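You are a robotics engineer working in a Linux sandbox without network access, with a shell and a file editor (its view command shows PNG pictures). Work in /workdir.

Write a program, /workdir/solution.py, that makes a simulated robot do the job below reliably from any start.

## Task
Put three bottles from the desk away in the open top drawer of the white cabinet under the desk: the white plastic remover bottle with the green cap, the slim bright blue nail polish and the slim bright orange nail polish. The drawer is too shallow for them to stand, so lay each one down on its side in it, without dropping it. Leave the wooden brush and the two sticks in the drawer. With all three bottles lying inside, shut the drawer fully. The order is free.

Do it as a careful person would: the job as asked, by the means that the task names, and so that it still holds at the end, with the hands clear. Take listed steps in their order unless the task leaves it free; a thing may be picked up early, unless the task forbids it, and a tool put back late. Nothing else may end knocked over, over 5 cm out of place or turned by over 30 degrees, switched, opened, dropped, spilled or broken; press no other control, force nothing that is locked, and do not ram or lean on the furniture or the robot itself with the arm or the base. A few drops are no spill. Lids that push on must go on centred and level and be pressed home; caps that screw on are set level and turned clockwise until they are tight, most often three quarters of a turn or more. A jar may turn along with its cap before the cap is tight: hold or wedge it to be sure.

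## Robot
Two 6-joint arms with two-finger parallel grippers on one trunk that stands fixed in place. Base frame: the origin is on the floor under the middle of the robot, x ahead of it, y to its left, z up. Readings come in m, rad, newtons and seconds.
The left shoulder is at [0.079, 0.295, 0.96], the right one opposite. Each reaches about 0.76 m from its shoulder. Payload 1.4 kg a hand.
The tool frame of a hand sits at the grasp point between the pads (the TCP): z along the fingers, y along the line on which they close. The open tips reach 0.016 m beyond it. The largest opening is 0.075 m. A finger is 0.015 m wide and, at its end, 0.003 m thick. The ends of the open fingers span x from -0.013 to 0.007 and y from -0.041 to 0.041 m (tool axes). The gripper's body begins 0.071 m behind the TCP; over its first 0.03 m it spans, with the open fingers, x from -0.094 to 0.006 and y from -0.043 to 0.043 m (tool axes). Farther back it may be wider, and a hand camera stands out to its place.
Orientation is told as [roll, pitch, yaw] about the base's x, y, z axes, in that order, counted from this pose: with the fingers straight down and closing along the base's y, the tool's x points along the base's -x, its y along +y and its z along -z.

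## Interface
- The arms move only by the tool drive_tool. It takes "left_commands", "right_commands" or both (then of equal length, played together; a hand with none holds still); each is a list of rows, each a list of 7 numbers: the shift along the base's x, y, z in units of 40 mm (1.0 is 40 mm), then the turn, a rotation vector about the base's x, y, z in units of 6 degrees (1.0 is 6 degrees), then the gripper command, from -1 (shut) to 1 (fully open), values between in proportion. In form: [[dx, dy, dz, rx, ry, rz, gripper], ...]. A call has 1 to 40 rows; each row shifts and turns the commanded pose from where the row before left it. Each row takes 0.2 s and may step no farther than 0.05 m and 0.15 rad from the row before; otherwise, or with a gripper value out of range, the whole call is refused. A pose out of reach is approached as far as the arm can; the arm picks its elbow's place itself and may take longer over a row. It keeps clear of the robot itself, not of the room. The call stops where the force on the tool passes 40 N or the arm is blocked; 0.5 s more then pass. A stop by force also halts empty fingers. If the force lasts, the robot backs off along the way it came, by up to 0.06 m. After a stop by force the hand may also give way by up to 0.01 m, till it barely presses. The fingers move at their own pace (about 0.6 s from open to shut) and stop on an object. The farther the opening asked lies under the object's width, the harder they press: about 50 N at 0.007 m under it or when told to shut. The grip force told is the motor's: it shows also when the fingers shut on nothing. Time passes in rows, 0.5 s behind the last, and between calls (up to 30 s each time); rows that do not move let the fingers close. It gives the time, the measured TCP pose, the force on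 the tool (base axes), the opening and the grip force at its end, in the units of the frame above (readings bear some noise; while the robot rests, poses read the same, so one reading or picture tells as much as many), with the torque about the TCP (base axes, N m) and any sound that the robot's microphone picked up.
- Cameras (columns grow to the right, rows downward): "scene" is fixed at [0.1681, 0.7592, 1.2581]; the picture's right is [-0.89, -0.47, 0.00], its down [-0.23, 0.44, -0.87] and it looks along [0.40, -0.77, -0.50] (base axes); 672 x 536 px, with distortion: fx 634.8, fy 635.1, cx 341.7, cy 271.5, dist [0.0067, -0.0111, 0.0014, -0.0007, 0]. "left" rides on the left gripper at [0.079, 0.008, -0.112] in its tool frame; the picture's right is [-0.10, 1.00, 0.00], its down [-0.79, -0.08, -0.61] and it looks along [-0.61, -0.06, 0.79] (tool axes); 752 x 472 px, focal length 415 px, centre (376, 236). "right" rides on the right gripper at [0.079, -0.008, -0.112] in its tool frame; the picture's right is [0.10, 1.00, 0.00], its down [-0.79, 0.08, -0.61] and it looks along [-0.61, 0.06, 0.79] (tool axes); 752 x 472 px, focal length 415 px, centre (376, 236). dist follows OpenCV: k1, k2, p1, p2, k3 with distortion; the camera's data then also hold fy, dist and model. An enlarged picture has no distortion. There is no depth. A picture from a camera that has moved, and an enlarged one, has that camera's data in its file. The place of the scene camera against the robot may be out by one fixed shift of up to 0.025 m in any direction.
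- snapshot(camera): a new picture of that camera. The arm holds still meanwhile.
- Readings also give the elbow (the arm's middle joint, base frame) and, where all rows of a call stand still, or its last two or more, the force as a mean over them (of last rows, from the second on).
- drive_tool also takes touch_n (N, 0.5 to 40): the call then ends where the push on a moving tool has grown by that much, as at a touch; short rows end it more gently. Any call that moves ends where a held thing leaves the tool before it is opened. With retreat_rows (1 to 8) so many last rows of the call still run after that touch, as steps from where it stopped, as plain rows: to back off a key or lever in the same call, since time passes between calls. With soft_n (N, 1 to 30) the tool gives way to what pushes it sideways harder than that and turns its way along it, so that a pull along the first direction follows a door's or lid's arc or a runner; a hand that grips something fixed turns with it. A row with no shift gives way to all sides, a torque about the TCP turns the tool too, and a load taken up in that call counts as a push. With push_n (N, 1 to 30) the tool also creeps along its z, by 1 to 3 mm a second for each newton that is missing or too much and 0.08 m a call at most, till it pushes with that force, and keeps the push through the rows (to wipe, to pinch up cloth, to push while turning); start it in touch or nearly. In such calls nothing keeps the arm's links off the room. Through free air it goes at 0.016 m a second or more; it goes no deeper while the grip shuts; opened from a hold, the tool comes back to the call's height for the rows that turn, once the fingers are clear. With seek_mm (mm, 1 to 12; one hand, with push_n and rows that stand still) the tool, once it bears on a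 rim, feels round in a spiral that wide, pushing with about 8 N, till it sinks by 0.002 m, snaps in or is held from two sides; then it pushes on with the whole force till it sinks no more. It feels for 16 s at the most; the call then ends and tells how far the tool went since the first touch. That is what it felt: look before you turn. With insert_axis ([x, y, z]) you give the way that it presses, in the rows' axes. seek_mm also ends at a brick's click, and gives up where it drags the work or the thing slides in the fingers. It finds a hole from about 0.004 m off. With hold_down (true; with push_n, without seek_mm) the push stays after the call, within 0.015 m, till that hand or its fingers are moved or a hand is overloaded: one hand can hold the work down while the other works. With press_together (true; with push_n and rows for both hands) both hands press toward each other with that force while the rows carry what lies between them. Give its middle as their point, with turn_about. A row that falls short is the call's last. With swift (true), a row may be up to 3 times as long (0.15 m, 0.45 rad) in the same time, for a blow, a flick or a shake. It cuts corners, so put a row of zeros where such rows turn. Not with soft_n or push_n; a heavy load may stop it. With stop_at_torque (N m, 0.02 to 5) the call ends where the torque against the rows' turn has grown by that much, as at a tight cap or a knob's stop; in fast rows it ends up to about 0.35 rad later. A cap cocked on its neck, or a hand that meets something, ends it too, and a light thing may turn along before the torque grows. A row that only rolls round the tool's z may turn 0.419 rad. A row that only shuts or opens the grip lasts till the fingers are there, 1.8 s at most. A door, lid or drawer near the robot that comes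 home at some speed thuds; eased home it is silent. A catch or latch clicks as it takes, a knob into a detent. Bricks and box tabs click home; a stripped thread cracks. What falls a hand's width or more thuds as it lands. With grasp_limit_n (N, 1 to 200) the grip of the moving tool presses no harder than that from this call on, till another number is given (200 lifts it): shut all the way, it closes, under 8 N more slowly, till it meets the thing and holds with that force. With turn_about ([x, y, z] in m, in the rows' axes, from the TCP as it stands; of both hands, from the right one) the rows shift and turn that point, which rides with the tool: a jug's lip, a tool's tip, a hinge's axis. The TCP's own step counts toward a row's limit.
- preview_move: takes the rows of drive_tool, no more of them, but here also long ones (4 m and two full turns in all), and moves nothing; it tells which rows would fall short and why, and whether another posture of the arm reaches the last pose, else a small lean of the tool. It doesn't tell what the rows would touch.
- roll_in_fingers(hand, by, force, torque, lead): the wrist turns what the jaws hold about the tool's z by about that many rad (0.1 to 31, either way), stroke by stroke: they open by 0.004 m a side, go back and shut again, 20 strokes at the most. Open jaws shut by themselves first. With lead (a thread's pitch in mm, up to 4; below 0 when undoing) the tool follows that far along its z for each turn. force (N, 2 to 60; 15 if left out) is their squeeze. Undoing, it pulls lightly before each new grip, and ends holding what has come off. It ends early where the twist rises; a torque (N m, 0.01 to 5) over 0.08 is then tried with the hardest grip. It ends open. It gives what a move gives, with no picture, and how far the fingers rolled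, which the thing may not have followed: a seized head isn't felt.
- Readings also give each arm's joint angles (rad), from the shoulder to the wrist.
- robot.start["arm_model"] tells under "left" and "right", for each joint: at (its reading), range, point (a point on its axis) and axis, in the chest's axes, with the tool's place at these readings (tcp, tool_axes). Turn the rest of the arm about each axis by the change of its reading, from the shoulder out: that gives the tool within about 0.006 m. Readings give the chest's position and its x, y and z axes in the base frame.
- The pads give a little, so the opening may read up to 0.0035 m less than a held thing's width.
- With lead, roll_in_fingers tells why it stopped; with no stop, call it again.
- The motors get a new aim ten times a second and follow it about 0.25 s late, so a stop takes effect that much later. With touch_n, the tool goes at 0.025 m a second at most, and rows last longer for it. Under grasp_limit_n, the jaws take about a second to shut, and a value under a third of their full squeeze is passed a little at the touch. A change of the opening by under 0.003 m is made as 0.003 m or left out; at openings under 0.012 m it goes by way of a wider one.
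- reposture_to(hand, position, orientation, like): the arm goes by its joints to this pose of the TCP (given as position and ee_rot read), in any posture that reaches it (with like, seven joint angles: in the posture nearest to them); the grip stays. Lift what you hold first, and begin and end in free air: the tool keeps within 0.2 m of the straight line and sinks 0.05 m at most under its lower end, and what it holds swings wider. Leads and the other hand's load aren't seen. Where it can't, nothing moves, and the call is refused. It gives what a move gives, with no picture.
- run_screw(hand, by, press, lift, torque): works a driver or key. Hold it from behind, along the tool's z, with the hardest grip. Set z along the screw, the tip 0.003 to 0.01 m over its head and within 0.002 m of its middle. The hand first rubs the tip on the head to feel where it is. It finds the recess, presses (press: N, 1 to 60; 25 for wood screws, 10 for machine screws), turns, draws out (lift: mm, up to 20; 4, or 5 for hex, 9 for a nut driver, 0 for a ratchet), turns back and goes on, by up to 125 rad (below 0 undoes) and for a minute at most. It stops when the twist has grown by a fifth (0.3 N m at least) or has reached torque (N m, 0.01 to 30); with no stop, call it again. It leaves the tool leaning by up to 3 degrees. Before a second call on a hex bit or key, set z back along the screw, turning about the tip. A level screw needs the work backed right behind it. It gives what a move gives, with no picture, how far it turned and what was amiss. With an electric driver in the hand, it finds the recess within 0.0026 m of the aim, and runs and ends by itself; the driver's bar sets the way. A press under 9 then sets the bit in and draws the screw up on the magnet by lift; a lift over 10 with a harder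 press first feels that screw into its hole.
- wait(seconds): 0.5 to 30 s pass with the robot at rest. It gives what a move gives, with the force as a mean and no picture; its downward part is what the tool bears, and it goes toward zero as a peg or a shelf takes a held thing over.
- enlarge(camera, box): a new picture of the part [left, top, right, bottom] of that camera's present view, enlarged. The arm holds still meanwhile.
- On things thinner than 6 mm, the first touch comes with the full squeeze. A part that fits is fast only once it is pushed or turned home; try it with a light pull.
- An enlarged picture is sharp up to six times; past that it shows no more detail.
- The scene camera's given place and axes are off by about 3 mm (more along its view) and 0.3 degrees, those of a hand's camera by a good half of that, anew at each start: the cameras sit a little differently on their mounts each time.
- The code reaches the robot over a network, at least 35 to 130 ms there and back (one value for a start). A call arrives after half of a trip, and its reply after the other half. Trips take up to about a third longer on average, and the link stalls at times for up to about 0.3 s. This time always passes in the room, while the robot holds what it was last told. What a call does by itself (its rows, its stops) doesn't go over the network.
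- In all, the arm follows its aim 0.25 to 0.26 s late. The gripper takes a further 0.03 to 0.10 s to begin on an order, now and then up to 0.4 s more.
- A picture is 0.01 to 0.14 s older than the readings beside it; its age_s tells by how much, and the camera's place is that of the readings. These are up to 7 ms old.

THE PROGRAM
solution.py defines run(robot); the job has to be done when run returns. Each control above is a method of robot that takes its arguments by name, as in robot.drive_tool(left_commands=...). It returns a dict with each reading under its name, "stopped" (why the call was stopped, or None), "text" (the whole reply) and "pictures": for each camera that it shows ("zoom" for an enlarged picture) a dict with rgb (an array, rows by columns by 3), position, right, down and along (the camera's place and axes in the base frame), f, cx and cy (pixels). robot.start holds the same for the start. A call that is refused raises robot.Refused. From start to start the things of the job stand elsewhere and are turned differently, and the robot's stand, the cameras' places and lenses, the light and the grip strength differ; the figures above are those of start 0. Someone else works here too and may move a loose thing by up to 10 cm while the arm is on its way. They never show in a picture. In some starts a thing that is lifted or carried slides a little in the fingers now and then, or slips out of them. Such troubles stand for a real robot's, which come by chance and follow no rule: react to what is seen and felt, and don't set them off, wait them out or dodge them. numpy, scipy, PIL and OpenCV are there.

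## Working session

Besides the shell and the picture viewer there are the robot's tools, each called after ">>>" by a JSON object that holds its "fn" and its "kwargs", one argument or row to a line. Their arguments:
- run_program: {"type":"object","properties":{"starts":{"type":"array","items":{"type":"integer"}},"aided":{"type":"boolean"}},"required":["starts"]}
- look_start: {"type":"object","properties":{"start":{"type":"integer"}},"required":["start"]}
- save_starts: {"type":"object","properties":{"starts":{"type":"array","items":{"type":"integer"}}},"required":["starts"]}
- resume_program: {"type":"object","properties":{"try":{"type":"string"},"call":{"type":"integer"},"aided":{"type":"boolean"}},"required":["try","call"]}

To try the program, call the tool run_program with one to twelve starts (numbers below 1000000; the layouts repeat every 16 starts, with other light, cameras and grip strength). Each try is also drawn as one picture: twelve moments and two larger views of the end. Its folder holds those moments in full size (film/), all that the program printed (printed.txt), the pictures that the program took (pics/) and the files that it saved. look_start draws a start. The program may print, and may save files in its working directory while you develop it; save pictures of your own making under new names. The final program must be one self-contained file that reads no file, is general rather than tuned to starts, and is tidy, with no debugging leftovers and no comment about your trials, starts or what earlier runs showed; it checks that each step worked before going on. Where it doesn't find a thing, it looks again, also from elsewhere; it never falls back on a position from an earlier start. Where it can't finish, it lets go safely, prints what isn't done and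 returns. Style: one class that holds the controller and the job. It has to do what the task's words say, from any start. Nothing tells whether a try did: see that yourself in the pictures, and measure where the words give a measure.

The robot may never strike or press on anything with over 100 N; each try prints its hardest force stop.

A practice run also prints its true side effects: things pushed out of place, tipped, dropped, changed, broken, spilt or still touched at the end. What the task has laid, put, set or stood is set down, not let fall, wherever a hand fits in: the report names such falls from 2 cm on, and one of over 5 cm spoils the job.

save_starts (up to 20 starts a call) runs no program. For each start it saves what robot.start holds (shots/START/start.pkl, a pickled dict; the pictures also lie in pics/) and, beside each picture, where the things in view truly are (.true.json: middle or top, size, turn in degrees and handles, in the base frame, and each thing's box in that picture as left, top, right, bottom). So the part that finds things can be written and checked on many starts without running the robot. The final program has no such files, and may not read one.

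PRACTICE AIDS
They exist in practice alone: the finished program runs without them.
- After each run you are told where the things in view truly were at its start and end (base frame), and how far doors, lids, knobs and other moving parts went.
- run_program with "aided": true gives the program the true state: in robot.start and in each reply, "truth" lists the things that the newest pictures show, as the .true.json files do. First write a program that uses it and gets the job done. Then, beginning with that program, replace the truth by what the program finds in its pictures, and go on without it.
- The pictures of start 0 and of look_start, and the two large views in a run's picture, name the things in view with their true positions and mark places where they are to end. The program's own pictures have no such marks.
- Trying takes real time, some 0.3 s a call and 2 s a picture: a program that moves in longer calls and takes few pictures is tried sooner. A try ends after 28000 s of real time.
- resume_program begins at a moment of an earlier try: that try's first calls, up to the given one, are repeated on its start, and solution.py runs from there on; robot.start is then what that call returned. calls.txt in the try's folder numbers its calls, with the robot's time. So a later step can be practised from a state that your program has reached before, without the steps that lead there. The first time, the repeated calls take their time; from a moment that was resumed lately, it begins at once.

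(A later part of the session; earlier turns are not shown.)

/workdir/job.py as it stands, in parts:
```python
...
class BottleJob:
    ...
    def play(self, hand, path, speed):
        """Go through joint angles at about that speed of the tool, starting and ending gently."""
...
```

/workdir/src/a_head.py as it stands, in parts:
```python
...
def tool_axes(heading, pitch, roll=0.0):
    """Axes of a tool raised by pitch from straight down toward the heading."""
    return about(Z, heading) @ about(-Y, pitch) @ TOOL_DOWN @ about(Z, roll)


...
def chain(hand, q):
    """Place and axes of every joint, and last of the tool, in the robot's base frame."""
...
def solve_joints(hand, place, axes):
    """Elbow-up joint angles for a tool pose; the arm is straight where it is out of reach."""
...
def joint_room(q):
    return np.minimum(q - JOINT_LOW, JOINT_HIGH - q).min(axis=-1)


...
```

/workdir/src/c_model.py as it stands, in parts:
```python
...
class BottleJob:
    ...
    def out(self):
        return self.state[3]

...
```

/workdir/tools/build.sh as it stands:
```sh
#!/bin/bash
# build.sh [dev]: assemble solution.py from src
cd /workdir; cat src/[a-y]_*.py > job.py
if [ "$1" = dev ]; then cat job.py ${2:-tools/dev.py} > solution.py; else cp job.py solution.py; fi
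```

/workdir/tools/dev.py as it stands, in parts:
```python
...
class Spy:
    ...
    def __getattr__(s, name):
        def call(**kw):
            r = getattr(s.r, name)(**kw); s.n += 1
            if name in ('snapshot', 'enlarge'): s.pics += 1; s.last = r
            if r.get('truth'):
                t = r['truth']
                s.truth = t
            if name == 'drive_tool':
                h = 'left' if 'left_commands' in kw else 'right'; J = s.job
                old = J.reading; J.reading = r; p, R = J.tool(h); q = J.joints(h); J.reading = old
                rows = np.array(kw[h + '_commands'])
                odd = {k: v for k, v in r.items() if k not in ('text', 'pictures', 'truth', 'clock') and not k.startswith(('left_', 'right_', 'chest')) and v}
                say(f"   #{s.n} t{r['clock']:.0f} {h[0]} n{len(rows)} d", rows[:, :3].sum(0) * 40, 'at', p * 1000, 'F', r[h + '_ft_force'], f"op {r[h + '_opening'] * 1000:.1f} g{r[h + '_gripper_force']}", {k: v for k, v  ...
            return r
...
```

View /workdir/runs/008_start1/film.png

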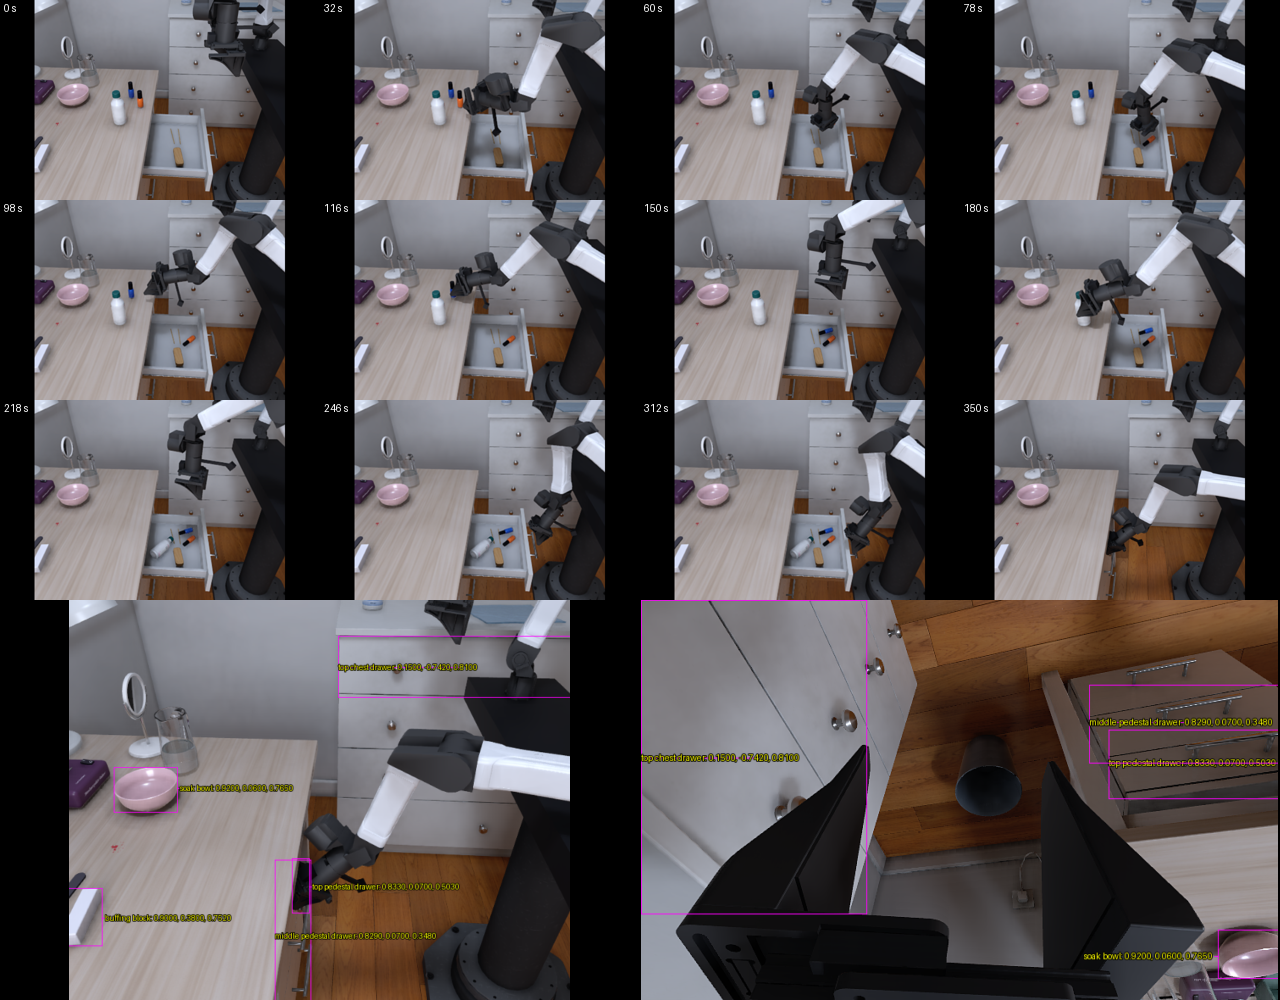

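```bash
cd /workdir && cut -c1-200 runs/008_start1/log.txt | head -135
```

```text
      oran OK S l0.78 r1.84 s0.60 [  4.5  15.7 740.5] [  0   0 100]
      contents [-166.9   79.4][42.9 95.4 36. ]
      blue no L l0.43 r0.69 s0.35 [ 11.6 -49.1 752.8] [100  -1   0]
      contents [-168.    78.9][45.7 98.  36. ]
      oran OK S l0.98 r2.90 s0.60 [  0.7  15.7 740.9] [  0   0 100]
      blue OK S l1.00 r2.89 s0.58 [ 49.2 -53.5 740.1] [  0   0 100]
      remo OK S l0.78 r2.08 s0.55 [ 62.8 115.1 738.5] [  0   0 100]
SURVEY real 10s
  route right (0.6s) to [-409.8 -425.5  998.2] q [-20. -17. 115.  77.   0.   0.] clear [ 81.  96. 139. 165. 159. 152. 119.  88.  82.] min 81
   #1 t14 r n15 d [ -44.4 -288.3   21.5] at [-407.5 -425.2  997.3] F [-1.4, 1.1, -0.9] op 75.2 g0.1  {"right joints allow a turn about the tool's z of": [2.269, -2.269]}
  route left (0.8s) to [-241.1   31.4  849.2] q [-31.  36.  87.  54.   1. -13.] clear [198. 200. 205. 212. 210. 196. 170. 157. 154.] min 154
   #2 t17 l n10 d [  88.4  -62.7 -125. ] at [-243.7   34.   851.5] F [-4.7, 3.9, -0.1] op 75.2 g0.1  {"left joints allow a turn about the tool's z of": [2.269, -1.745]}
  LOOK left pic1 (2.4s) merit 277 hits 279 share 0.81 prior 1.3 out 299.6 tool moved [1.3 1.3 2.5]
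  LOOK scene pic2 (3.1s) merit 311 hits 311 share 0.64 prior 0.1 out 299.6 tool moved 
      oran OK S l0.97 r2.82 s0.63 [  1.   13.  740.5] [  0   0 100]
      blue OK S l1.00 r2.91 s0.58 [ 49.3 -53.6 740.1] [  0   0 100]
      remo OK S l0.78 r2.08 s0.55 [ 63.1 113.9 738.2] [  0   0 100]
      contents [-166.7   79.5][41.8 96.  36. ] [-134.4  -75.5][ 4.6 86.4  6. ] [-170.5  -70.5][ 5.  94.7  6. ]
PLAN (6s) orange nail polish left cost 0.90 slant 75 foot [28.2 -0.  10.7] op 0.062 gm 21 | bed [-212.9  -30.2] hd 47 tilt 10 lean -3 m 18 fall 5 place [-219.7  -37.3  510.9]
TAKE real 35s
  route left (0.6s) to [-55.6  62.9 789.9] q [-11.  51. 119. -66.  31.  11.] clear [159. 153. 142. 125.  92.  66.  51.  42.  40.] min 40
   #5 t32 l n24 d [182.6  32.7 -46.2] at [-56.2  62.5 793.3] F [-3.5, 0.6, 0.5] op 62.0 g0.0  {"left joints allow a turn about the tool's z of": [1.745, -2.269]}
  LOOK left pic3 (2.0s) merit 0 hits 53 share 0.49 prior 0.1 out 299.6 tool moved [0. 0. 0.]
      oran OK S l0.74 r1.95 s0.58 [  2.4  18.1 741.8] [  0   0 100]
      blue no S l0.16 r1.03 s0.48 [ 303.8 -318.   741.5] [  0   0 100]
      remo no S l0.21 r1.06 s0.49 [ 59.5 120.6 743.1] [  0   0 100]
  slide to [-27.   44.1 781.5]
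   #7 t36 l n7 d [ 28.9 -18.8 -11.6] at [-25.5  46.3 783.6] F [-3.2, 1.5, 2.4] op 62.0 g0.0  {"left joints allow a turn about the tool's z of": [1.745, -2.269]}
   #8 t38 l n4 d [-1.3 -2.  -2. ] at [-26.6  43.9 781.3] F [-3.5, 1.1, 3.5] op 62.0 g0.1  {"left joints allow a turn about the tool's z of": [1.745, -2.094]}
  LOOK left pic4 (1.8s) merit 44 hits 44 share 0.57 prior 0.3 out 299.5 tool moved [ 3.9 -2.7  0.2]
      oran OK S l0.70 r1.97 s0.64 [  2.8  13.1 742.9] [  0   0 100]
      blue no L l0.30 r0.37 s0.42 [ 12.9 -20.1 754.6] [ 65 -76   2]
  slide to [-10.3  24.7 776.8]
   #10 t41 l n6 d [ 12.3 -16.8  -4.6] at [-10.3  25.3 777.6] F [-3.6, 1.9, 2.6] op 62.0 g0.0  {"left joints allow a turn about the tool's z of": [1.92, -2.094]}
  slide to [  0.6  15.1 772.9]
   #11 t42 l n5 d [ 10.7 -10.4  -4.6] at [  1.1  14.5 773.1] F [-3.5, 1.5, 3.2] op 62.0 g0.1  {"left joints allow a turn about the tool's z of": [1.92, -2.094]}
   #12 t46 l n2 d [0. 0. 0.] at [  0.8  14.3 770.7] F [-2.5, 1.0, 1.6] op 24.8 g16.2 {'grasp_limit_n': 18} {"left joints allow a turn about the tool's z of": [1.92, -2.094]}
  slide to [ -6.5  20.6 798.3]
   #14 t49 l n6 d [-7.3  6.5 27.5] at [-11.2  19.  784.8] F [-0.7, 0.4, -0.9] op 24.8 g16.5  {"left joints allow a turn about the tool's z of": [1.92, -2.094]}
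   #15 t50 l n4 d [ 3.8  1.5 12.3] at [ -9.5  21.8 792.7] F [-0.8, -1.4, -3.2] op 24.8 g16.5  {"left joints allow a turn about the tool's z of": [1.92, -2.094]}
   #16 t52 l n4 d [ 2.4 -1.   5.3] at [ -7.7  20.6 796.9] F [-1.0, -0.5, -2.4] op 24.8 g16.5  {"left joints allow a turn about the tool's z of": [1.745, -2.094]}
LAY_DOWN real 68s
  route left (0.9s) to [-218.9  -32.5  610.8] q [-31.  71.  85.  18.   6. -75.] clear [29. 41. 57. 51. 64. 58. 65. 49. 43.] min 29
   #17 t60 l n33 d [-213.5  -59.  -212.7] at [-217.5  -31.2  613.7] F [-5.4, 2.6, 3.5] op 24.8 g16.5  {"left joints allow a turn about the tool's z of": [3.491, -0.698]}
  LOOK left pic5 (2.0s) merit 66 hits 68 share 0.59 prior 1.8 out 299.6 tool moved [2.  0.9 2.3]
      grip was [26.2  0.   9.4] [-97.  -0. -26.]
      grip L l0.36 r1.23 s0.66 [-231.9  -48.1  602.3] [64 71 28] now [22.8  0.2 15.6] [-93.   0. -36.]
      contents [-166.7   79.5][41.8 96.  36. ] [-170.5  -70.5][ 5.  94.7  6. ] [-133.5  -77.7][ 7.  98.1  6. ] [-169.1  -85.5][ 6.8 80.6  6. ]
  REBED bed [-212.5  -33.5] hd 49 tilt 13 lean -1 m 20 fall 6 place [-221.4  -43.9  514.7]
SET_DOWN real 82s
  slide to [-219.9  -41.5  554.6]
   #19 t64 l n10 d [ -5.3 -11.  -61.8] at [-220.5  -40.7  554.2] F [-4.8, 2.9, 4.6] op 24.8 g16.5  {"left joints allow a turn about the tool's z of": [3.491, -0.524]}
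  slide to [-221.4  -43.9  528.7]
   #20 t66 l n6 d [ -1.2  -3.  -25.5] at [-220.4  -44.4  529.4] F [-3.5, 2.9, 3.4] op 24.4 g15.6  {"left joints allow a turn about the tool's z of": [3.491, -0.524]}
   #21 t67 l n4 d [-1.   0.5 -6. ] at [-219.8  -44.2  522.4] F [-3.8, 2.0, 3.7] op 24.4 g16.2  {"left joints allow a turn about the tool's z of": [3.491, -0.698]}
   #22 t69 l n4 d [-1.6  0.3 -5.9] at [-220.4  -45.5  518.8] F [1.2, -0.2, 0.9] op 24.4 g16.1  {"left joints allow a turn about the tool's z of": [3.491, -0.698]}
   #23 t70 l n4 d [-1.   1.7 -6.1] at [-224.9  -42.5  510.5] F [-1.4, 1.8, 4.4] op 24.4 g16.4  {"left joints allow a turn about the tool's z of": [3.491, -0.698]}
   #24 t71 l n4 d [ 3.5 -1.4 -5.9] at [-223.9  -43.2  509.3] F [-5.2, 3.2, 8.0] op 24.4 g16.0  {"left joints allow a turn about the tool's z of": [3.491, -0.698]}
   #25 t73 l n4 d [ 2.4 -0.6 -5.7] at [-223.1  -43.7  508.6] F [-5.3, 4.6, 9.7] op 24.4 g15.7  {"left joints allow a turn about the tool's z of": [3.491, -0.698]}
   #26 t74 l n2 d [0. 0. 0.] at [-223.   -43.9  508.5] F [0.3, 1.7, 6.6] op 24.8 g6.8 {'grasp_limit_n': 3} {"left joints allow a turn about the tool's z of": [3.491, -0.698]}
   #27 t75 l n2 d [0. 0. 0.] at [-225.1  -42.1  508.9] F [-1.7, 2.3, 6.7] op 37.6 g0.0  {"left joints allow a turn about the tool's z of": [3.491, -0.698]}
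  slide to [-221.2  -36.2  608.6]
   #28 t78 l n13 d [ 6.2  5.  99.5] at [-219.1  -40.5  590.1] F [4.7, -1.9, -5.4] op 37.6 g0.0  {"left joints allow a turn about the tool's z of": [3.491, -0.698]}
   #29 t80 l n4 d [-2.   4.2 16.2] at [-221.2  -34.7  607. ] F [-2.5, 0.7, -0.3] op 37.6 g0.1  {"left joints allow a turn about the tool's z of": [3.491, -0.698]}
SURVEY real 107s
  route left (0.9s) to [-241.1   31.6  849.2] q [-31.  36.  88.  52.   1. -13.] clear [ 30.  35.  50.  66.  90. 135. 161. 176. 178.] min 30
   #30 t84 l n15 d [-20.3  69.4 233.8] at [-242.2   30.9  842.7] F [2.7, -2.2, -1.9] op 74.8 g0.1  {"left joints allow a turn about the tool's z of": [2.269, -1.745]}
  LOOK left pic6 (2.4s) merit 275 hits 277 share 0.80 prior 2.1 out 299.6 tool moved [-0.1 -2.  -1.2]
  LOOK scene pic7 (2.6s) merit 313 hits 313 share 0.64 prior 0.0 out 299.5 tool moved 
      oran OK L l0.85 r2.68 s0.69 [-246.6  -63.2  502.4] [65 76  2]
      blue OK S l1.00 r2.95 s0.58 [ 49.2 -53.6 740.1] [  0   0 100]
      remo OK S l1.00 r2.23 s0.48 [ 64.7 109.8 739.8] [  0   0 100]
      oran OK L l0.98 r2.45 s0.56 [-247.2  -59.9  502.5] [68 73 -1]
      contents [-166.9   79.6][42.2 96.4 36. ] [-135.   -73.4][ 4.8 85.9  6. ] [-170.5  -71.5][  5.4 100.7   6. ]
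PLAN (6s) blue nail polish left cost 1.17 slant 75 foot [28.2  0.  10.7] op 0.062 gm 20 | bed [-209.1 -102.7] hd 35 tilt 17 lean -11 m 19 fall 7 place [-217.6 -107.9  513.5]
TAKE real 123s
  route left (0.6s) to [-25.9 -46.5 789.5] q [-35.  58. 100. -55. -27.  -6.] clear [171. 159. 116.  68.  55.  59.  60.  45.  40.] min 40
   #33 t98 l n19 d [208.6 -72.9 -43.2] at [-28.1 -47.3 793.6] F [-2.2, 0.0, 3.2] op 61.6 g0.0  {"left joints allow a turn about the tool's z of": [2.094, -1.92]}
   #34 t100 l n4 d [ 2.   0.8 -3.7] at [-25.8 -46.  789.2] F [-3.6, 0.9, 2.8] op 61.6 g0.1  {"left joints allow a turn about the tool's z of": [2.094, -1.92]}
  LOOK left pic8 (1.7s) merit 0 hits 24 share 0.59 prior 1.5 out 299.5 tool moved [0. 0. 0.]
      oran no S l0.18 r0.94 s0.59 [123.3 105.1 740. ] [  0   0 100]
      blue OK S l0.82 r2.39 s0.73 [ 54.1 -47.8 743.7] [  0   0 100]
      remo no S l0.68 r1.45 s0.59 [ 60.7 112.6 740.8] [  0   1 100]
  slide to [ 15.1 -44.  783.4]
   #36 t104 l n8 d [40.9  2.5 -5.6] at [ 16.6 -45.7 787.3] F [-5.4, 3.0, 2.9] op 61.6 g0.1  {"left joints allow a turn about the tool's z of": [2.094, -1.92]}
   #37 t105 l n4 d [-1.2  1.4 -3.6] at [ 15.5 -44.4 783.1] F [-3.0, 1.0, 1.5] op 61.6 g0.0  {"left joints allow a turn about the tool's z of": [2.094, -1.92]}
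  LOOK left pic9 (1.7s) merit 0 hits 9 share 0.73 prior 0.5 out 299.5 tool moved [0. 0. 0.]
      oran no L l0.28 r0.46 s0.21 [-36.8   7.6 750.3] [92 39  1]
      blue OK S l0.68 r1.83 s0.53 [ 50.  -47.3 741.7] [  0   0 100]
      remo no S l0.46 r0.97 s0.53 [ 60.5 111.3 738.7] [  0   0 100]
  slide to [ 32.6 -45.7 775.5]
   #39 t108 l n5 d [17.  -1.1 -7.5] at [ 32.8 -44.3 775.4] F [-8.8, 3.9, 4.6] op 61.6 g0.1  {"left joints allow a turn about the tool's z of": [2.094, -1.92]}
  slide to [ 47.  -47.  771.7]
   #40 t110 l n5 d [14.1 -2.7 -3.7] at [ 46.4 -47.9 772.8] F [-5.2, 3.0, 3.0] op 61.6 g0.0  {"left joints allow a turn about the tool's z of": [2.094, -1.92]}
   #41 t113 l n2 d [0. 0. 0.] at [ 46.9 -47.2 770.7] F [-3.1, 1.4, 1.2] op 24.8 g16.9 {'grasp_limit_n': 18} {"left joints allow a turn about the tool's z of": [2.094, -1.92]}
  slide to [ 37.3 -46.2 798.4]
   #43 t116 l n6 d [-9.4  0.8 27.7] at [ 35.  -43.1 779.7] F [4.1, -2.3, -3.6] op 24.8 g17.2  {"left joints allow a turn about the tool's z of": [2.094, -1.92]}
   #44 t118 l n4 d [ 1.4 -2.5 16.9] at [ 36.6 -43.5 793.1] F [0.3, -0.5, -1.2] op 24.8 g16.9  {"left joints allow a turn about the tool's z of": [2.094, -1.92]}
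LAY_DOWN real 152s
  route left (1.1s) to [-224.1 -100.8  613. ] q [-40.  71.  83.  11.   3. -70.] clear [24. 45. 82. 93. 84. 68. 70. 42. 37.] min 24
   #45 t126 l n33 d [-261.7  -60.5 -207.7] at [-223.6  -97.1  615.8] F [-5.9, 4.7, 3.7] op 24.8 g16.4  {"left joints allow a turn about the tool's z of": [3.316, -0.698]}
  LOOK left pic10 (2.5s) merit 90 hits 91 share 0.59 prior 1.6 out 299.5 tool moved [-0.1  2.   0.1]
      grip was [27.2  0.  10.7] [-96.   0. -27.]
      grip L l0.28 r0.84 s0.57 [-245.7 -110.6  601.1] [79 55 27] now [27.2  0.  10.7] [-96.   0. -27.]
      oran OK L l0.84 r2.20 s0.71 [-245.9  -60.6  501.9] [66 75  3]
      contents [-166.9   79.6][42.2 96.4 36. ] [-135.   -73.4][ 4.8 85.9  6. ] [-170.5  -71.5][  5.4 100.7   6. ] [-166.8   81.8][ 49.9 109.4  36. ] [-173.7  -33.4][ 5.6 32.2  6. ]
  REBED bed [-207.4 -106.5] hd 35 tilt 18 lean -11 m 21 fall 8 place [-216.6 -112.2  514. ]
SET_DOWN real 167s
  slide to [-219.4 -109.9  553.8]
   #47 t130 l n10 d [  3.3 -14.8 -62.2] at [-218.3 -112.   554. ] F [-2.6, 3.4, 3.3] op 24.8 g17.0  {"left joints allow a turn about the tool's z of": [3.316, -0.698]}
  slide to [-216.6 -112.2  528. ]
   #48 t132 l n6 d [  1.5  -0.2 -26.1] at [-217.  -113.6  528.7] F [-3.4, 4.4, 2.9] op 24.8 g17.1  {"left joints allow a turn about the tool's z of": [3.316, -0.698]}
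   #49 t134 l n4 d [ 0.4  1.5 -6. ] at [-218.2 -111.6  522. ] F [-2.0, 1.7, 2.6] op 24.8 g17.2  {"left joints allow a turn about the tool's z of": [3.316, -0.698]}
   #50 t135 l n4 d [ 1.5 -0.5 -6. ] at [-215.7 -112.6  517.3] F [-6.2, 5.7, 7.4] op 24.8 g16.9  {"left joints allow a turn about the tool's z of": [3.316, -0.698]}
   #51 t136 l n4 d [-1.   0.5 -6. ] at [-215.7 -115.4  517.3] F [2.0, -0.5, -0.3] op 24.8 g16.9  {"left joints allow a turn about the tool's z of": [3.316, -0.698]}
   #52 t138 l n4 d [-1.   3.3 -6.1] at [-213.  -114.8  514.9] F [-3.4, 3.5, 7.8] op 24.8 g17.3  {"left joints allow a turn about the tool's z of": [3.316, -0.698]}
   #53 t139 l n2 d [0. 0. 0.] at [-212.5 -115.   514.4] F [-2.0, 1.3, 4.3] op 25.2 g6.9 {'grasp_limit_n': 3} {"left joints allow a turn about the tool's z of": [3.316, -0.698]}
   #54 t140 l n2 d [0. 0. 0.] at [-212.5 -115.1  512.8] F [-1.2, 2.2, 5.2] op 37.2 g0.1  {"left joints allow a turn about the tool's z of": [3.316, -0.698]}
  slide to [-219.5 -109.2  612.4]
   #55 t143 l n14 d [-5.3  4.4 99.8] at [-227.9 -101.2  593.9] F [3.3, -1.6, -3.5] op 37.2 g0.0  {"left joints allow a turn about the tool's z of": [3.316, -0.698]}
   #56 t145 l n4 d [ 7.3 -7.1 17.1] at [-222.3 -105.3  608.3] F [2.2, -2.6, -3.4] op 37.2 g0.1  {"left joints allow a turn about the tool's z of": [3.316, -0.698]}
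SURVEY real 193s
  route left (0.9s) to [-241.1   31.6  849.2] q [-31.  35.  88.  52.   1. -13.] clear [ 37.  41.  60.  71.  94. 125. 155. 174. 178.] min 37
   #57 t149 l n14 d [-18.6 147.8 226.7] at [-242.8   32.4  843.8] F [3.9, -2.2, -1.5] op 75.2 g0.0  {"left joints allow a turn about the tool's z of": [2.269, -1.745]}
  LOOK left pic11 (2.0s) merit 279 hits 280 share 0.80 prior 1.2 out 299.5 tool moved [ 0.1 -1.5 -0.5]
  LOOK scene pic12 (2.8s) merit 310 hits 310 share 0.63 prior 0.0 out 299.5 tool moved 
      oran OK L l0.93 r2.78 s0.67 [-246.9  -61.8  502.3] [66 75  2]
      blue OK L l0.92 r2.59 s0.63 [-240.1 -121.3  502.9] [85 53  1]
      remo OK S l0.77 r2.05 s0.56 [ 62.5 115.4 739. ] [  0   0 100]
      oran OK L l0.92 r2.55 s0.58 [-244.8  -62.1  502.7] [65 76 -2]
      blue OK L l0.83 r2.18 s0.60 [-239.6 -118.1  502.7] [87 49 -2]
      contents [-173.7  -33.4][ 5.6 32.2  6. ] [-166.9   79.9][42.8 96.4 36. ] [-138.3  -56.4][ 4.4 27.2  6. ] [-171.8  -58.4][ 4.6 30.3  6. ] [-130.3  -94.5][ 4.7 46.7  6. ]
PLAN (3s) remover bottle left cost 1.15 slant 70 foot [57.1  0.  18.6] op 0.075 gm 20 | bed [-79.5  12.2] hd -126 tilt 3 lean 20 m 19 fall 5 place [-74.2  18.2 517.1]
TAKE real 206s
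  route left (0.7s) to [ -6.1 116.3 824.5] q [-15.  44. 114. -51. -13.  -3.] clear [173. 177. 159. 126.  87.  65.  53.  41.  40.] min 40
```

```bash
cd /workdir && sed -i "s/if k not in ('text', 'pictures', 'truth', 'clock') and not k.startswith(('left_', 'right_', 'chest')) and v/if k not in ('text', 'pictures', 'truth', 'clock') and not k.startswith(('left_', 'right_', 'chest')) and 'joints allow' not in k and v/" tools/dev.py; cat > tools/log.sh <<'E'
#!/bin/bash
sed -E "s/\{\"(left|right) joints allow[^]]*\]\}//; s/ +/ /g; s/\[ /[/g" /workdir/runs/$1*/log.txt | cut -c1-${2:-190}
E
chmod +x tools/log.sh; tools/log.sh 008 | tail -n +136
```

```text
 #60 t160 l n17 d [231.6 91.1 -8.9] at [-6.3 116.7 829.8] F [0.0, 0.4, 3.3] op 75.2 g0.1 
 #61 t161 l n4 d [0.3 -0.4 -4.8] at [-7.2 117.9 822.7] F [-2.0, 0.9, 3.2] op 75.2 g0.0 
 LOOK left pic13 (1.8s) merit 0 None out 299.5 tool moved [0. 0. 0.]
 remo OK S l0.71 r1.68 s0.47 [62.6 114. 740.9] [0 0 100]
 slide to [29.2 114.4 813.7]
 #63 t164 l n7 d [36.2 -3.5 -8.9] at [29.3 112.2 816.2] F [-5.7, 1.1, 2.0] op 75.2 g0.0 
 #64 t165 l n4 d [0. 2. -2.3] at [28.6 114.1 811.8] F [-4.3, 0.7, 2.2] op 75.2 g0.1 
 #65 t167 l n4 d [0.5 0.3 1.7] at [29. 114.5 811.7] F [-6.8, 1.3, 2.7] op 75.2 g0.0 
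 LOOK left pic14 (1.6s) merit 0 None out 299.5 tool moved [0. 0. 0.]
 oran no S l-0.11 r0.41 s0.49 [314.4 248.5 741.5] [0 0 100]
 remo OK S l0.83 r1.85 s0.46 [64.9 116.2 741.7] [0 0 100]
 slide to [52.7 116.4 806.8]
 #67 t170 l n6 d [23.5 2. -4.7] at [53. 116.4 811. ] F [-7.4, 1.6, 3.3] op 75.2 g0.1 
 #68 t171 l n4 d [-0.2 -0.1 -3.9] at [52.6 115.9 805.3] F [-4.3, 2.0, 3.8] op 75.2 g0.1 
 slide to [66.9 116.2 801.7]
 #69 t173 l n5 d [14.1 0.3 -3.6] at [67.2 114.9 804.2] F [-9.9, 1.5, 4.0] op 75.2 g0.0 
 #70 t174 l n4 d [-0.3 1.1 -2.3] at [66.8 116.4 800.6] F [-4.1, 0.6, 2.8] op 75.2 g0.0 
 #71 t177 l n2 d [0. 0. 0.] at [67.2 116.4 800.8] F [-3.7, 0.3, 1.6] op 42.4 g20.4 {'grasp_limit_n': 25} 
 slide to [57.8 116.5 829.4]
 #73 t180 l n7 d [-9.1 0. 28.6] at [51.7 119.3 803.1] F [4.3, -0.7, -4.8] op 42.0 g22.1 
 #74 t182 l n5 d [4.2 -2.2 24.3] at [55.3 118.4 822.3] F [7.4, -2.7, -5.1] op 42.0 g22.1 
 #75 t183 l n4 d [1.7 -1.5 6.6] at [56.1 117.1 827.1] F [1.4, -0.2, -4.0] op 42.0 g21.7 
LAY_DOWN real 237s
 route left (0.8s) to [-95.7 15.5 614.6] q [-36. 76. 80. 0. -16. 92.] clear [28. 49. 77. 64. 72. 75. 50. 46. 30.] min 28
 #76 t192 l n38 d [-152.5 -110.8 -247. ] at [-101.8 17.7 612.2] F [-4.9, 1.4, -0.9] op 42.0 g22.0 
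 #77 t194 l n4 d [5.4 -1.9 2.4] at [-97.1 15.7 614.2] F [-4.5, 2.2, 1.8] op 42.0 g22.4 
 LOOK left pic15 (1.6s) merit 51 hits 52 share 0.59 prior 1.0 out 299.5 tool moved [1.1 -2.7 1.3]
 grip was [56.4 0. 18.3] [-94. -0. -34.]
 grip L l0.18 r0.68 s0.62 [-58.2 56.7 601.3] [-61 -78 11] now [56.4 0. 18.3] [-94. -0. -34.]
 contents [-173.7 -33.4][5.6 32.2 6. ] [-166.9 79.9][42.8 96.4 36. ] [-138.3 -56.4][4.4 27.2 6. ] [-171.8 -58.4][4.6 30.3 6. ] [-130.3 -94.5][4.7 46.7 6. ] [-167.4 79.2][40.6 95.7 36. ]
 REBED bed [-80.6 15.1] hd -128 tilt 4 lean 20 m 20 fall 6 place [-74.7 21.4 517.3]
SET_DOWN real 254s
 slide to [-83.3 20.8 556.3]
 #79 t198 l n10 d [12.8 8.6 -58.8] at [-83.8 21. 557.1] F [-4.0, 2.0, 2.1] op 42.0 g21.9 
 slide to [-74.7 21.4 531.3]
 #80 t200 l n6 d [8.9 0.8 -25.3] at [-73.9 21.7 531.9] F [-8.3, 4.5, 6.3] op 42.0 g21.8 
 #81 t201 l n4 d [-0.9 -0.4 -6.1] at [-74.1 20.9 524.9] F [-4.7, 2.4, 2.7] op 42.0 g21.9 
 #82 t203 l n4 d [-0.7 0.5 -6.1] at [-73.4 21.2 519.2] F [-4.8, 1.5, 3.4] op 42.0 g22.5 
 #83 t204 l n4 d [-1.4 0.2 -6. ] at [-70.5 19.6 517.9] F [-2.5, 0.5, 3.4] op 42.0 g21.8 
 #84 t205 l n4 d [-4.2 1.7 -6.1] at [-70.6 19.3 516.9] F [-0.8, -0.1, 2.9] op 42.0 g22.1 
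 #85 t206 l n2 d [0. 0. 0.] at [-70.5 18.9 516.8] F [1.3, -1.3, -0.5] op 44.8 g5.2 {'grasp_limit_n': 3} 
 #86 t207 l n2 d [0. 0. 0.] at [-65.9 16.1 519.4] F [0.4, -1.4, 2.0] op 59.6 g0.0 
 slide to [-87.5 14.6 617. ]
 #87 t211 l n13 d [-20.1 -2.6 97.6] at [-99.7 24.7 599.2] F [3.0, -1.9, -2.8] op 59.6 g0.1 
 #88 t212 l n5 d [10.4 -8.9 17.1] at [-89.6 16.7 614.4] F [2.0, -0.6, -3.2] op 59.6 g0.0 
SURVEY real 284s
 route left (0.8s) to [-241.1 31.5 849.2] q [-31. 35. 88. 52. 1. -14.] clear [26. 35. 52. 68. 57. 80. 132. 170. 178.] min 26
 #89 t218 l n24 d [-160.9 24.9 216.3] at [-243. 33.2 844.4] F [-0.8, 0.0, -1.1] op 74.8 g0.1 
 LOOK left pic16 (2.0s) merit 281 hits 282 share 0.82 prior 0.2 out 299.6 tool moved [-0.3 0. -0.4]
 LOOK scene pic17 (2.4s) merit 311 hits 311 share 0.64 prior 0.0 out 299.6 tool moved 
 oran OK L l0.93 r2.79 s0.67 [-246.9 -61.9 502.3] [66 75 2]
 blue OK L l0.91 r2.60 s0.63 [-240.2 -121.3 502.9] [85 53 1]
 remo OK L l0.96 r2.20 s0.62 [-54.7 75.6 514.8] [-58 -81 -2]
 oran OK L l0.91 r2.49 s0.58 [-245. -62.4 502.4] [66 76 -2]
 blue OK L l0.87 r2.19 s0.62 [-241.6 -114.6 502.7] [90 44 -1]
 remo OK L l1.00 r2.24 s0.62 [-54.3 77.8 521.5] [-60 -80 -5]
 contents [-173.7 -33.4][5.6 32.2 6. ] [-171.8 -58.4][4.6 30.3 6. ] [-166.9 79.8][42.8 96. 36. ] [-173.9 -39.5][4.4 40.4 6. ] [-132.3 -84.2][5.3 47.1 6. ]
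PUSH_DRAWER real 295s
PUSH left (0.6s) cost 1.56 y 0.005 [1.6 40. 1. -25.8 61.5 46.7]
PUSH right (0.4s) cost 2.00 y -0.161 [-21.9 44. 8.8 -23. 60.3 53.7]
 #92 t228 l n2 d [0. 0. 0.] at [-243.7 32.8 846.3] F [2.0, -2.2, 0.2] op 0.0 g0.0 {'grasp_limit_n': 20} 
 route left (0.7s) to [-349.8 5. 562.3] q [-61. 74. 129. -48. -34. -53.] clear [182. 168. 142. 106. 52. 36. 29. 24. 22.] min 22
 #93 t233 l n19 d [-115.6 -32.4 -284. ] at [-352.9 32.5 573. ] F [0.8, 1.0, 3.8] op 0.0 g0.1 {'left hand out of reach, approached as far as the arm can': "row 16 (row 16: the arm would meet 
 #94 t234 l n7 d [1.5 -25.2 -8.7] at [-351.5 30.9 573. ] F [0.4, 0.1, 2.4] op 0.0 g0.0 {'left hand out of reach, approached as far as the arm can': "row 2 (row 2: the arm would meet the robo
 #95 t235 l n6 d [0.2 -23.7 -8.8] at [-351.5 30.9 573. ] F [0.9, -0.1, 1.6] op 0.0 g0.0 {'left hand out of reach, approached as far as the arm can': "row 2 (row 2: the arm would meet the rob
 #96 t236 l n6 d [0.2 -23.7 -8.8] at [-351.6 30.9 573. ] F [0.4, -0.1, 1.7] op 0.0 g0.0 {'left hand out of reach, approached as far as the arm can': "row 2 (row 2: the arm would meet the rob
 #97 t237 l n6 d [0.3 -23.7 -8.8] at [-351.6 30.9 573. ] F [0.9, 1.0, 2.1] op 0.0 g0.0 {'left hand out of reach, approached as far as the arm can': "row 2 (row 2: the arm would meet the robo
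 #98 t238 l n6 d [0.3 -23.7 -8.8] at [-351.6 30.9 572.9] F [-0.4, -0.2, 1.9] op 0.0 g0.1 {'left hand out of reach, approached as far as the arm can': "row 2 (row 2: the arm would meet the ro
 LOOK left pic18 (1.7s) merit 132 hits 133 share 0.66 prior 0.9 out 299.5 tool moved [0.4 1. -0.2]
 #100 t240 l n6 d [-0.2 -24.6 -8.5] at [-351.3 32. 572.7] F [0.3, -0.3, 1.5] op 0.0 g0.0 {'left hand out of reach, approached as far as the arm can': "row 2 (row 2: the arm would meet the ro
 #101 t241 l n6 d [-0.1 -24.7 -8.5] at [-351.3 32. 572.7] F [0.6, 1.0, 1.7] op 0.0 g0.0 {'left hand out of reach, approached as far as the arm can': "row 2 (row 2: the arm would meet the rob
 #102 t242 l n6 d [-0.1 -24.7 -8.5] at [-351.3 32. 572.7] F [0.9, 0.3, 1.4] op 0.0 g0.1 {'left hand out of reach, approached as far as the arm can': "row 2 (row 2: the arm would meet the rob
 #103 t243 l n6 d [-0.1 -24.7 -8.5] at [-351.4 32. 572.7] F [-0.5, -0.2, 2.1] op 0.0 g0.0 {'left hand out of reach, approached as far as the arm can': "row 2 (row 2: the arm would meet the r
 #104 t244 l n6 d [0. -24.7 -8.5] at [-351.4 32. 572.6] F [0.0, 0.0, 1.7] op 0.0 g0.1 {'left hand out of reach, approached as far as the arm can': "row 2 (row 2: the arm would meet the robot
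 #105 t245 l n15 d [31.7 -26.5 -7.7] at [-351.4 32.1 572.6] F [-0.1, -0.4, 2.7] op 0.0 g0.0 {'left hand out of reach, approached as far as the arm can': "row 3 (row 3: the arm would meet the
 #106 t246 l n16 d [-90.7 -28.8 -11.7] at [-351.5 32.1 572.6] F [0.8, -0.1, 2.2] op 0.0 g0.1 {'left hand out of reach, approached as far as the arm can': "row 2 (row 2: the arm would meet th
 route left (0.6s) to [-359.7 12.9 746.7] q [-46. 34. 119. 23. 1. -12.] clear [-9. -2. 6. 20. 44. 62. 64. 56. 54.] min -9
 #107 t250 l n13 d [-4.4 -16.6 172.9] at [-361.4 15.5 741.1] F [1.4, -1.3, -2.6] op 74.8 g0.1 
 LOOK left pic19 (1.9s) merit 166 hits 171 share 0.64 prior 5.5 out 318.3 tool moved [0.1 0. 0.2]
PUSH_DRAWER real 322s
PUSH left (0.7s) cost 1.86 y 0.040 [-1.2 34.1 12.1 -20.7 58.5 48.8]
PUSH right (0.5s) cost 2.32 y -0.170 [-0.8 36.1 -11.5 29.4 59.3 -48.8]
 #109 t257 l n2 d [0. 0. 0.] at [-360.9 15.7 741.3] F [1.7, -1.9, -1.7] op 0.0 g0.1 {'grasp_limit_n': 20} 
 route left (0.8s) to [-367.3 40.1 563.2] q [-58. 73. 135. -53. -27. -37.] clear [52. 55. 57. 48. 29. 31. 26. 20. 19.] min 19
 #110 t260 l n14 d [-11.7 25.3 -180.9] at [-354.7 31. 597.7] F [0.4, -1.2, 1.9] op 0.0 g0.1 {'left hand out of reach, approached as far as the arm can': "row 9 (row 9: the arm would meet the
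 #111 t261 l n8 d [-13.3 7.5 -31.4] at [-354.7 31. 597.6] F [0.1, 0.0, 2.1] op 0.0 g0.1 {'left hand out of reach, approached as far as the arm can': "row 2 (row 2: the arm would meet the rob
 #112 t262 l n8 d [-13.3 7.5 -31.3] at [-354.8 31. 597.6] F [0.0, -0.1, 1.5] op 0.0 g0.0 {'left hand out of reach, approached as far as the arm can': "row 2 (row 2: the arm would meet the ro
 #113 t264 l n8 d [-13.3 7.5 -31.3] at [-354.8 31.1 597.6] F [0.1, 0.1, 2.1] op 0.0 g0.1 {'left hand out of reach, approached as far as the arm can': "row 2 (row 2: the arm would meet the ro
 #114 t264 l n8 d [-13.3 7.5 -31.3] at [-355.3 31.7 596.8] F [0.3, 0.1, 2.0] op 0.0 g0.1 {'left hand out of reach, approached as far as the arm can': "row 2 (row 2: the arm would meet the ro
 #115 t266 l n8 d [-12.7 6.9 -30.5] at [-355.4 31.7 596.7] F [0.4, 0.6, 1.9] op 0.0 g0.1 {'left hand out of reach, approached as far as the arm can': "row 2 (row 2: the arm would meet the ro
 LOOK left pic20 (1.7s) merit 0 hits 100 share 0.54 prior 0.8 out 318.3 tool moved [0. 0. 0.]
 #117 t267 l n8 d [-12.6 6.9 -30.4] at [-355.4 31.7 596.7] F [0.8, -0.2, 1.7] op 0.0 g0.0 {'left hand out of reach, approached as far as the arm can': "row 1 (row 1: the arm would meet the r
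 #118 t268 l n8 d [-12.6 6.9 -30.4] at [-355.4 31.7 596.7] F [0.0, -1.3, 1.5] op 0.0 g0.1 {'left hand out of reach, approached as far as the arm can': "row 2 (row 2: the arm would meet the r
 #119 t269 l n8 d [-12.6 6.9 -30.4] at [-355.5 31.7 596.7] F [0.8, 0.6, 1.7] op 0.0 g0.1 {'left hand out of reach, approached as far as the arm can': "row 2 (row 2: the arm would meet the ro
 #120 t270 l n8 d [-12.5 6.9 -30.4] at [-355.5 31.7 596.7] F [1.6, 1.5, 2.4] op 0.0 g0.1 {'left hand out of reach, approached as far as the arm can': "row 2 (row 2: the arm would meet the ro
 #121 t271 l n8 d [-12.5 6.9 -30.4] at [-355.5 31.8 596.6] F [0.7, -0.7, 1.0] op 0.0 g0.1 {'left hand out of reach, approached as far as the arm can': "row 2 (row 2: the arm would meet the r
 #122 t273 l n19 d [32.8 9.3 -31.3] at [-355.6 31.8 596.6] F [1.3, -0.1, 1.0] op 0.0 g0.0 {'left hand out of reach, approached as far as the arm can': "row 4 (row 4: the arm would meet the r
 #123 t274 l n19 d [-89.7 6.4 -34.7] at [-355.6 31.8 596.6] F [0.3, -0.5, 2.1] op 0.0 g0.0 {'left hand out of reach, approached as far as the arm can': "row 3 (row 3: the arm would meet the 
 route left (0.7s) to [-362.5 15.2 746.7] q [-48. 34. 120. 23. 1. -4.] clear [13. 15. 21. 34. 54. 65. 65. 60. 59.] min 13
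 #124 t278 l n11 d [-4.6 -15.3 148.1] at [-365.7 20. 739.2] F [-1.4, 0.1, -0.4] op 75.2 g0.1 
 LOOK left pic21 (2.1s) merit 140 hits 147 share 0.59 prior 7.1 out 319.0 tool moved [0. 0.1 0.1]
PUSH_DRAWER real 347s
PUSH left (0.6s) cost 1.86 y 0.090 [20.7 37.3 10.6 22.6 63.3 -46.2]
PUSH right (0.6s) cost 2.52 y -0.166 [7. 35.1 4.9 21.1 63.5 -39.7]
 #126 t285 l n2 d [0. 0. 0.] at [-364.8 20. 741.6] F [0.1, -2.2, -1.3] op 0.0 g0.0 {'grasp_limit_n': 20} 
 route left (0.8s) to [-368. 86.4 562.7] q [-55. 74. 136. -45. -35. -60.] clear [57. 62. 66. 39. 28. 35. 31. 24. 22.] min 22
 #127 t289 l n18 d [-10.5 69.4 -183.5] at [-373. 81.3 574. ] F [0.9, 0.2, 1.9] op 0.0 g0.0 {'left hand out of reach, approached as far as the arm can': "row 12 (row 12: the arm would meet th
 #128 t290 l n9 d [2.2 3.8 -10.5] at [-372. 80.6 574. ] F [1.5, -0.8, 2.2] op 0.0 g0.1 {'left hand out of reach, approached as far as the arm can': "row 3 (row 3: the arm would meet the robo
 #129 t291 l n9 d [1.4 4.4 -10.5] at [-372.1 80.6 574. ] F [0.5, 0.0, 2.6] op 0.0 g0.1 {'left hand out of reach, approached as far as the arm can': "row 3 (row 3: the arm would meet the robo
 #130 t292 l n9 d [1.5 4.4 -10.4] at [-372.1 80.6 574. ] F [0.4, 0.2, 2.8] op 0.0 g0.0 {'left hand out of reach, approached as far as the arm can': "row 3 (row 3: the arm would meet the robo
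 #131 t294 l n9 d [1.5 4.4 -10.4] at [-372.2 80.7 574. ] F [1.0, 0.3, 1.9] op 0.0 g0.1 {'left hand out of reach, approached as far as the arm can': "row 3 (row 3: the arm would meet the robo
 #132 t295 l n9 d [1.6 4.4 -10.4] at [-372.2 80.7 574. ] F [0.5, 0.0, 2.6] op 0.0 g0.0 {'left hand out of reach, approached as far as the arm can': "row 3 (row 3: the arm would meet the robo
 LOOK left pic22 (2.2s) merit 0 hits 65 share 0.43 prior 0.3 out 319.0 tool moved [0. 0. 0.]
 #134 t297 l n9 d [1.6 4.4 -10.4] at [-372.3 80.7 573.9] F [1.1, 0.2, 2.6] op 0.0 g0.1 {'left hand out of reach, approached as far as the arm can': "row 3 (row 3: the arm would meet the robo
 #135 t298 l n9 d [1.7 4.4 -10.3] at [-372.3 80.8 573.9] F [0.9, 0.6, 1.6] op 0.0 g0.1 {'left hand out of reach, approached as far as the arm can': "row 3 (row 3: the arm would meet the robo
 #136 t299 l n9 d [1.7 4.3 -10.3] at [-372.3 80.8 573.9] F [0.8, 0.2, 3.0] op 0.0 g0.0 {'left hand out of reach, approached as far as the arm can': "row 3 (row 3: the arm would meet the robo
 #137 t301 l n9 d [1.7 4.3 -10.3] at [-372.4 80.8 573.9] F [0.1, -0.4, 1.3] op 0.0 g0.0 {'left hand out of reach, approached as far as the arm can': "row 3 (row 3: the arm would meet the rob
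 #138 t302 l n9 d [1.8 4.3 -10.3] at [-372.4 80.9 573.9] F [2.0, -0.6, 2.2] op 0.0 g0.2 {'left hand out of reach, approached as far as the arm can': "row 3 (row 3: the arm would meet the rob
 #139 t307 l n22 d [31.4 5.6 -9.4] at [-349.5 81.5 573.8] F [-0.9, 0.3, 0.4] op 0.0 g0.1 
 #140 t312 l n22 d [30.8 9.4 10.9] at [-323.1 87.9 575.1] F [-0.8, -1.6, 1.9] op 0.0 g0.0 
 #141 t315 l n13 d [27.4 5. -2.3] at [-303.6 89.2 568.8] F [-3.9, -2.5, 4.9] op 0.0 g0.3 
 #142 t317 l n8 d [28.7 -0.6 -8.1] at [-279.9 93.3 558.4] F [-4.6, -2.2, 4.8] op 0.0 g0.0 
 #143 t319 l n8 d [30.2 -4.6 4.3] at [-256.1 93.2 557.5] F [-2.7, -2.3, 2.4] op 0.0 g0.1 
 #144 t322 l n8 d [29.3 -4.3 6.2] at [-233.6 92.5 557.8] F [-4.4, 0.1, 3.7] op 0.0 g0.1 
 #145 t324 l n8 d [28.6 -3.1 6.1] at [-207.3 92.1 558. ] F [-4.6, 0.0, 2.8] op 0.0 g0.2 
 #146 t326 l n8 d [28.7 -3.5 5.2] at [-181. 89.3 559.5] F [-3.9, 0.9, 2.7] op 0.0 g0.0 
 #147 t328 l n8 d [29.2 -0.3 3.2] at [-149.7 88.3 560.8] F [-6.1, 1.0, 2.3] op 0.0 g0.1 
 #148 t330 l n8 d [28.4 0.3 1.5] at [-117.7 86.5 561.4] F [-4.5, 0.7, 2.7] op 0.0 g0.1 
 #149 t333 l n8 d [28.7 2. 0.4] at [-86.2 85.9 560.8] F [-5.2, 0.4, 2.6] op 0.0 g0.0 
 #150 t335 l n7 d [20.6 0.3 -0.1] at [-64.7 85.4 560.6] F [-5.6, 0.6, 3.7] op 0.0 g0.1 
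 #151 t336 l n6 d [13.9 0.7 -0.5] at [-48.4 85.1 560.4] F [-5.6, 2.0, 4.7] op 0.0 g0.1 
 #152 t338 l n5 d [9.7 0.6 -1. ] at [-38.4 84.9 560.7] F [-6.3, 0.5, 3.8] op 0.0 g0.0 
 #153 t340 l n5 d [9.4 0.8 -1.3] at [-13.9 79.4 574.6] F [-2.2, -0.9, 0.5] op 0.0 g0.1 {"left joints allow a turn about the tool's z of": [3.316, -0.873], 'heard': 'click'}
 #154 t342 l n7 d [10.2 6.1 -15. ] at [-13.1 76.9 559.3] F [-26.9, -0.3, 21.8] op 0.0 g0.0 
 #155 t343 l n5 d [10. 8.9 -0.4] at [-12.5 78.5 548.4] F [-18.0, -0.3, 12.6] op 0.0 g0.0 
 #156 t345 l n6 d [9.2 7.4 9.9] at [-11.9 81.1 545.7] F [-17.2, -1.8, 11.7] op 0.0 g0.2 
 #157 t350 l n40 d [-51.6 -21.2 -18.7] at [-33.9 84.1 541.6] F [0.3, 0.3, -0.7] op 0.0 g0.1 {'stopped': 'stopped in row 22 (left hand): the arm was blocked (forearm on something outside); th
PRINT Not done: the arm was stopped: stopped in row 22 (left hand): the arm was blocked (forearm on something outside); the commanded pose is now the measured one.
END real 461 state [612.2 68. -0.4 0. ]
```

```bash
cd /workdir && grep -m2 "would meet" runs/008_start1/log.txt | cut -c80-700; grep "#157" runs/008_start1/log.txt | cut -c100-600; head -c 600 runs/008_start1/calls.txt; cat > tools/probe.py <<'E'

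import pickle
def run(robot):
    J=BottleJob(robot);rng=np.random.default_rng(1);out=[]
    J.play('right',np.array([[-.35,-.3,2,1.35,0,0]]),.15)
    J.play('left',solve_joints('left',np.array([.36,.15,.8]),tool_axes(0,.3))[None],.15)
    p0,R0=chain('left',J.aim['left'])[-1];n=0
    while n<420:
        p=rng.uniform([.12,-.15,.5],[.36,.3,.72]);R=tool_axes(rng.uniform(-1.2,.8),rng.uniform(0,1.1),rng.uniform(-1.2,1.2));q=solve_joints('left',p,R)
        if joint_room(q)<.02:continue
        w=Rotation.from_matrix(R@R0.T).as_rotvec(degrees=True)
        r=robot.preview_move(left_commands=[[*((p-p0)/.04),*(w/6),-1]]);n+=1
        out.append((p,R,q,r['text']))
    pickle.dump((p0,R0,out),open('probe.pkl','wb'))
E
tools/build.sh dev tools/probe.py
```

```text
0, 3.8] op 0.0 g0.1  {'left hand out of reach, approached as far as the arm can': "row 16 (row 16: the arm would meet the robot's body; short by 0.008 m and 0.07 rad)", "left joints allow a turn about the tool's z of": [0.175, 0.0]}
.4] op 0.0 g0.0  {'left hand out of reach, approached as far as the arm can': "row 2 (row 2: the arm would meet the robot's body; short by 0.003 m and 0.035 rad)", "left joints allow a turn about the tool's z of": [0.175, 0.0]}
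topped': 'stopped in row 22 (left hand): the arm was blocked (forearm on something outside); the commanded pose is now the measured one', "left joints allow a turn about the tool's z of": [2.793, -1.396], 'hardest press of base, trunk or arm so far': '46 N', 'stops so far': 1, 'stopped in row 22 (left hand)': 'the arm was blocked (forearm on something outside); the commanded pose is now the measured one'}
1 14.1 s drive_tool
2 17.3 s drive_tool
3 17.4 s snapshot
4 18.5 s snapshot
5 32.3 s drive_tool
6 32.4 s snapshot
7 36.3 s drive_tool
8 37.7 s drive_tool
9 37.8 s snapshot
10 40.9 s drive_tool
11 42.5 s drive_tool
12 46.1 s drive_tool
13 47.2 s wait
14 49.0 s drive_tool
15 50.4 s drive_tool
16 51.8 s drive_tool
17 59.7 s drive_tool
18 59.8 s snapshot
19 64.0 s drive_tool
20 65.8 s drive_tool
21 67.2 s drive_tool
22 68.6 s drive_tool
23 70.0 s drive_tool
24 71.4 s drive_tool
25 72.8 s drive_tool
26 73.8 s drive_tool
27 75.0 s drive_tool
28 78.3 s drive_tool
29 79.7 s drive_tool
30 84.0 s drive_
```

>>> {"fn": "run_program", "kwargs": {
  "starts": [2],
  "aided": true
}}

```text
start 2: the program ran to its end; ended at 49 s after 422 calls; force stops 0; side effects: none; picture: runs/009_start2/film.png
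truly, at the start (base frame, m): tangerine nail polish middle [0.63, -0.015, 0.769], turned -90.0 degrees; top pedestal drawer inside top [0.593, -0.03, 0.49], turned -90.0 degrees; cobalt nail polish middle [0.68, -0.08, 0.769], turned -90.0 degrees; polish remover bottle middle [0.628, 0.066, 0.806], turned -27.0 degrees; top pedestal drawer middle [0.533, -0.03, 0.503], slid to 0.3 (shut 0.0, open 0.455); lid middle [0.628, 0.066, 0.867], turned -27.0 degrees; tangerine nail polish brush cap middle [0.63, -0.015, 0.783], turned -90.0 degrees; cobalt nail polish brush cap middle [0.68, -0.08, 0.783], turned -90.0 degrees
truly, at the end (base frame, m): tangerine nail polish middle [0.63, -0.015, 0.769], turned -90.0 degrees; top pedestal drawer inside top [0.593, -0.03, 0.49], turned -90.0 degrees; cobalt nail polish middle [0.68, -0.08, 0.769], turned -90.0 degrees; polish remover bottle middle [0.628, 0.066, 0.806], turned -27.0 degrees; top pedestal drawer middle [0.533, -0.03, 0.503], slid to 0.3 (shut 0.0, open 0.455); lid middle [0.628, 0.066, 0.867], turned -27.0 degrees; tangerine nail polish brush cap middle [0.63, -0.015, 0.783], turned -90.0 degrees; nail brush middle [0.463, 0.05, 0.507], turned -80.0 degrees; cobalt nail polish brush cap middle [0.68, -0.08, 0.783], turned -90.0 degrees; orangewood stick middle [0.458, -0.1, 0.492], turned -84.0 degrees; orangewood stick middle [0.493, -0.1, 0.492], turned -78.0 degrees
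truly, parts that move: top pedestal drawer slides from 0 (shut) to 455 (open) mm: 300 at the start, 300 to 300 on the way, 300 at the end
```

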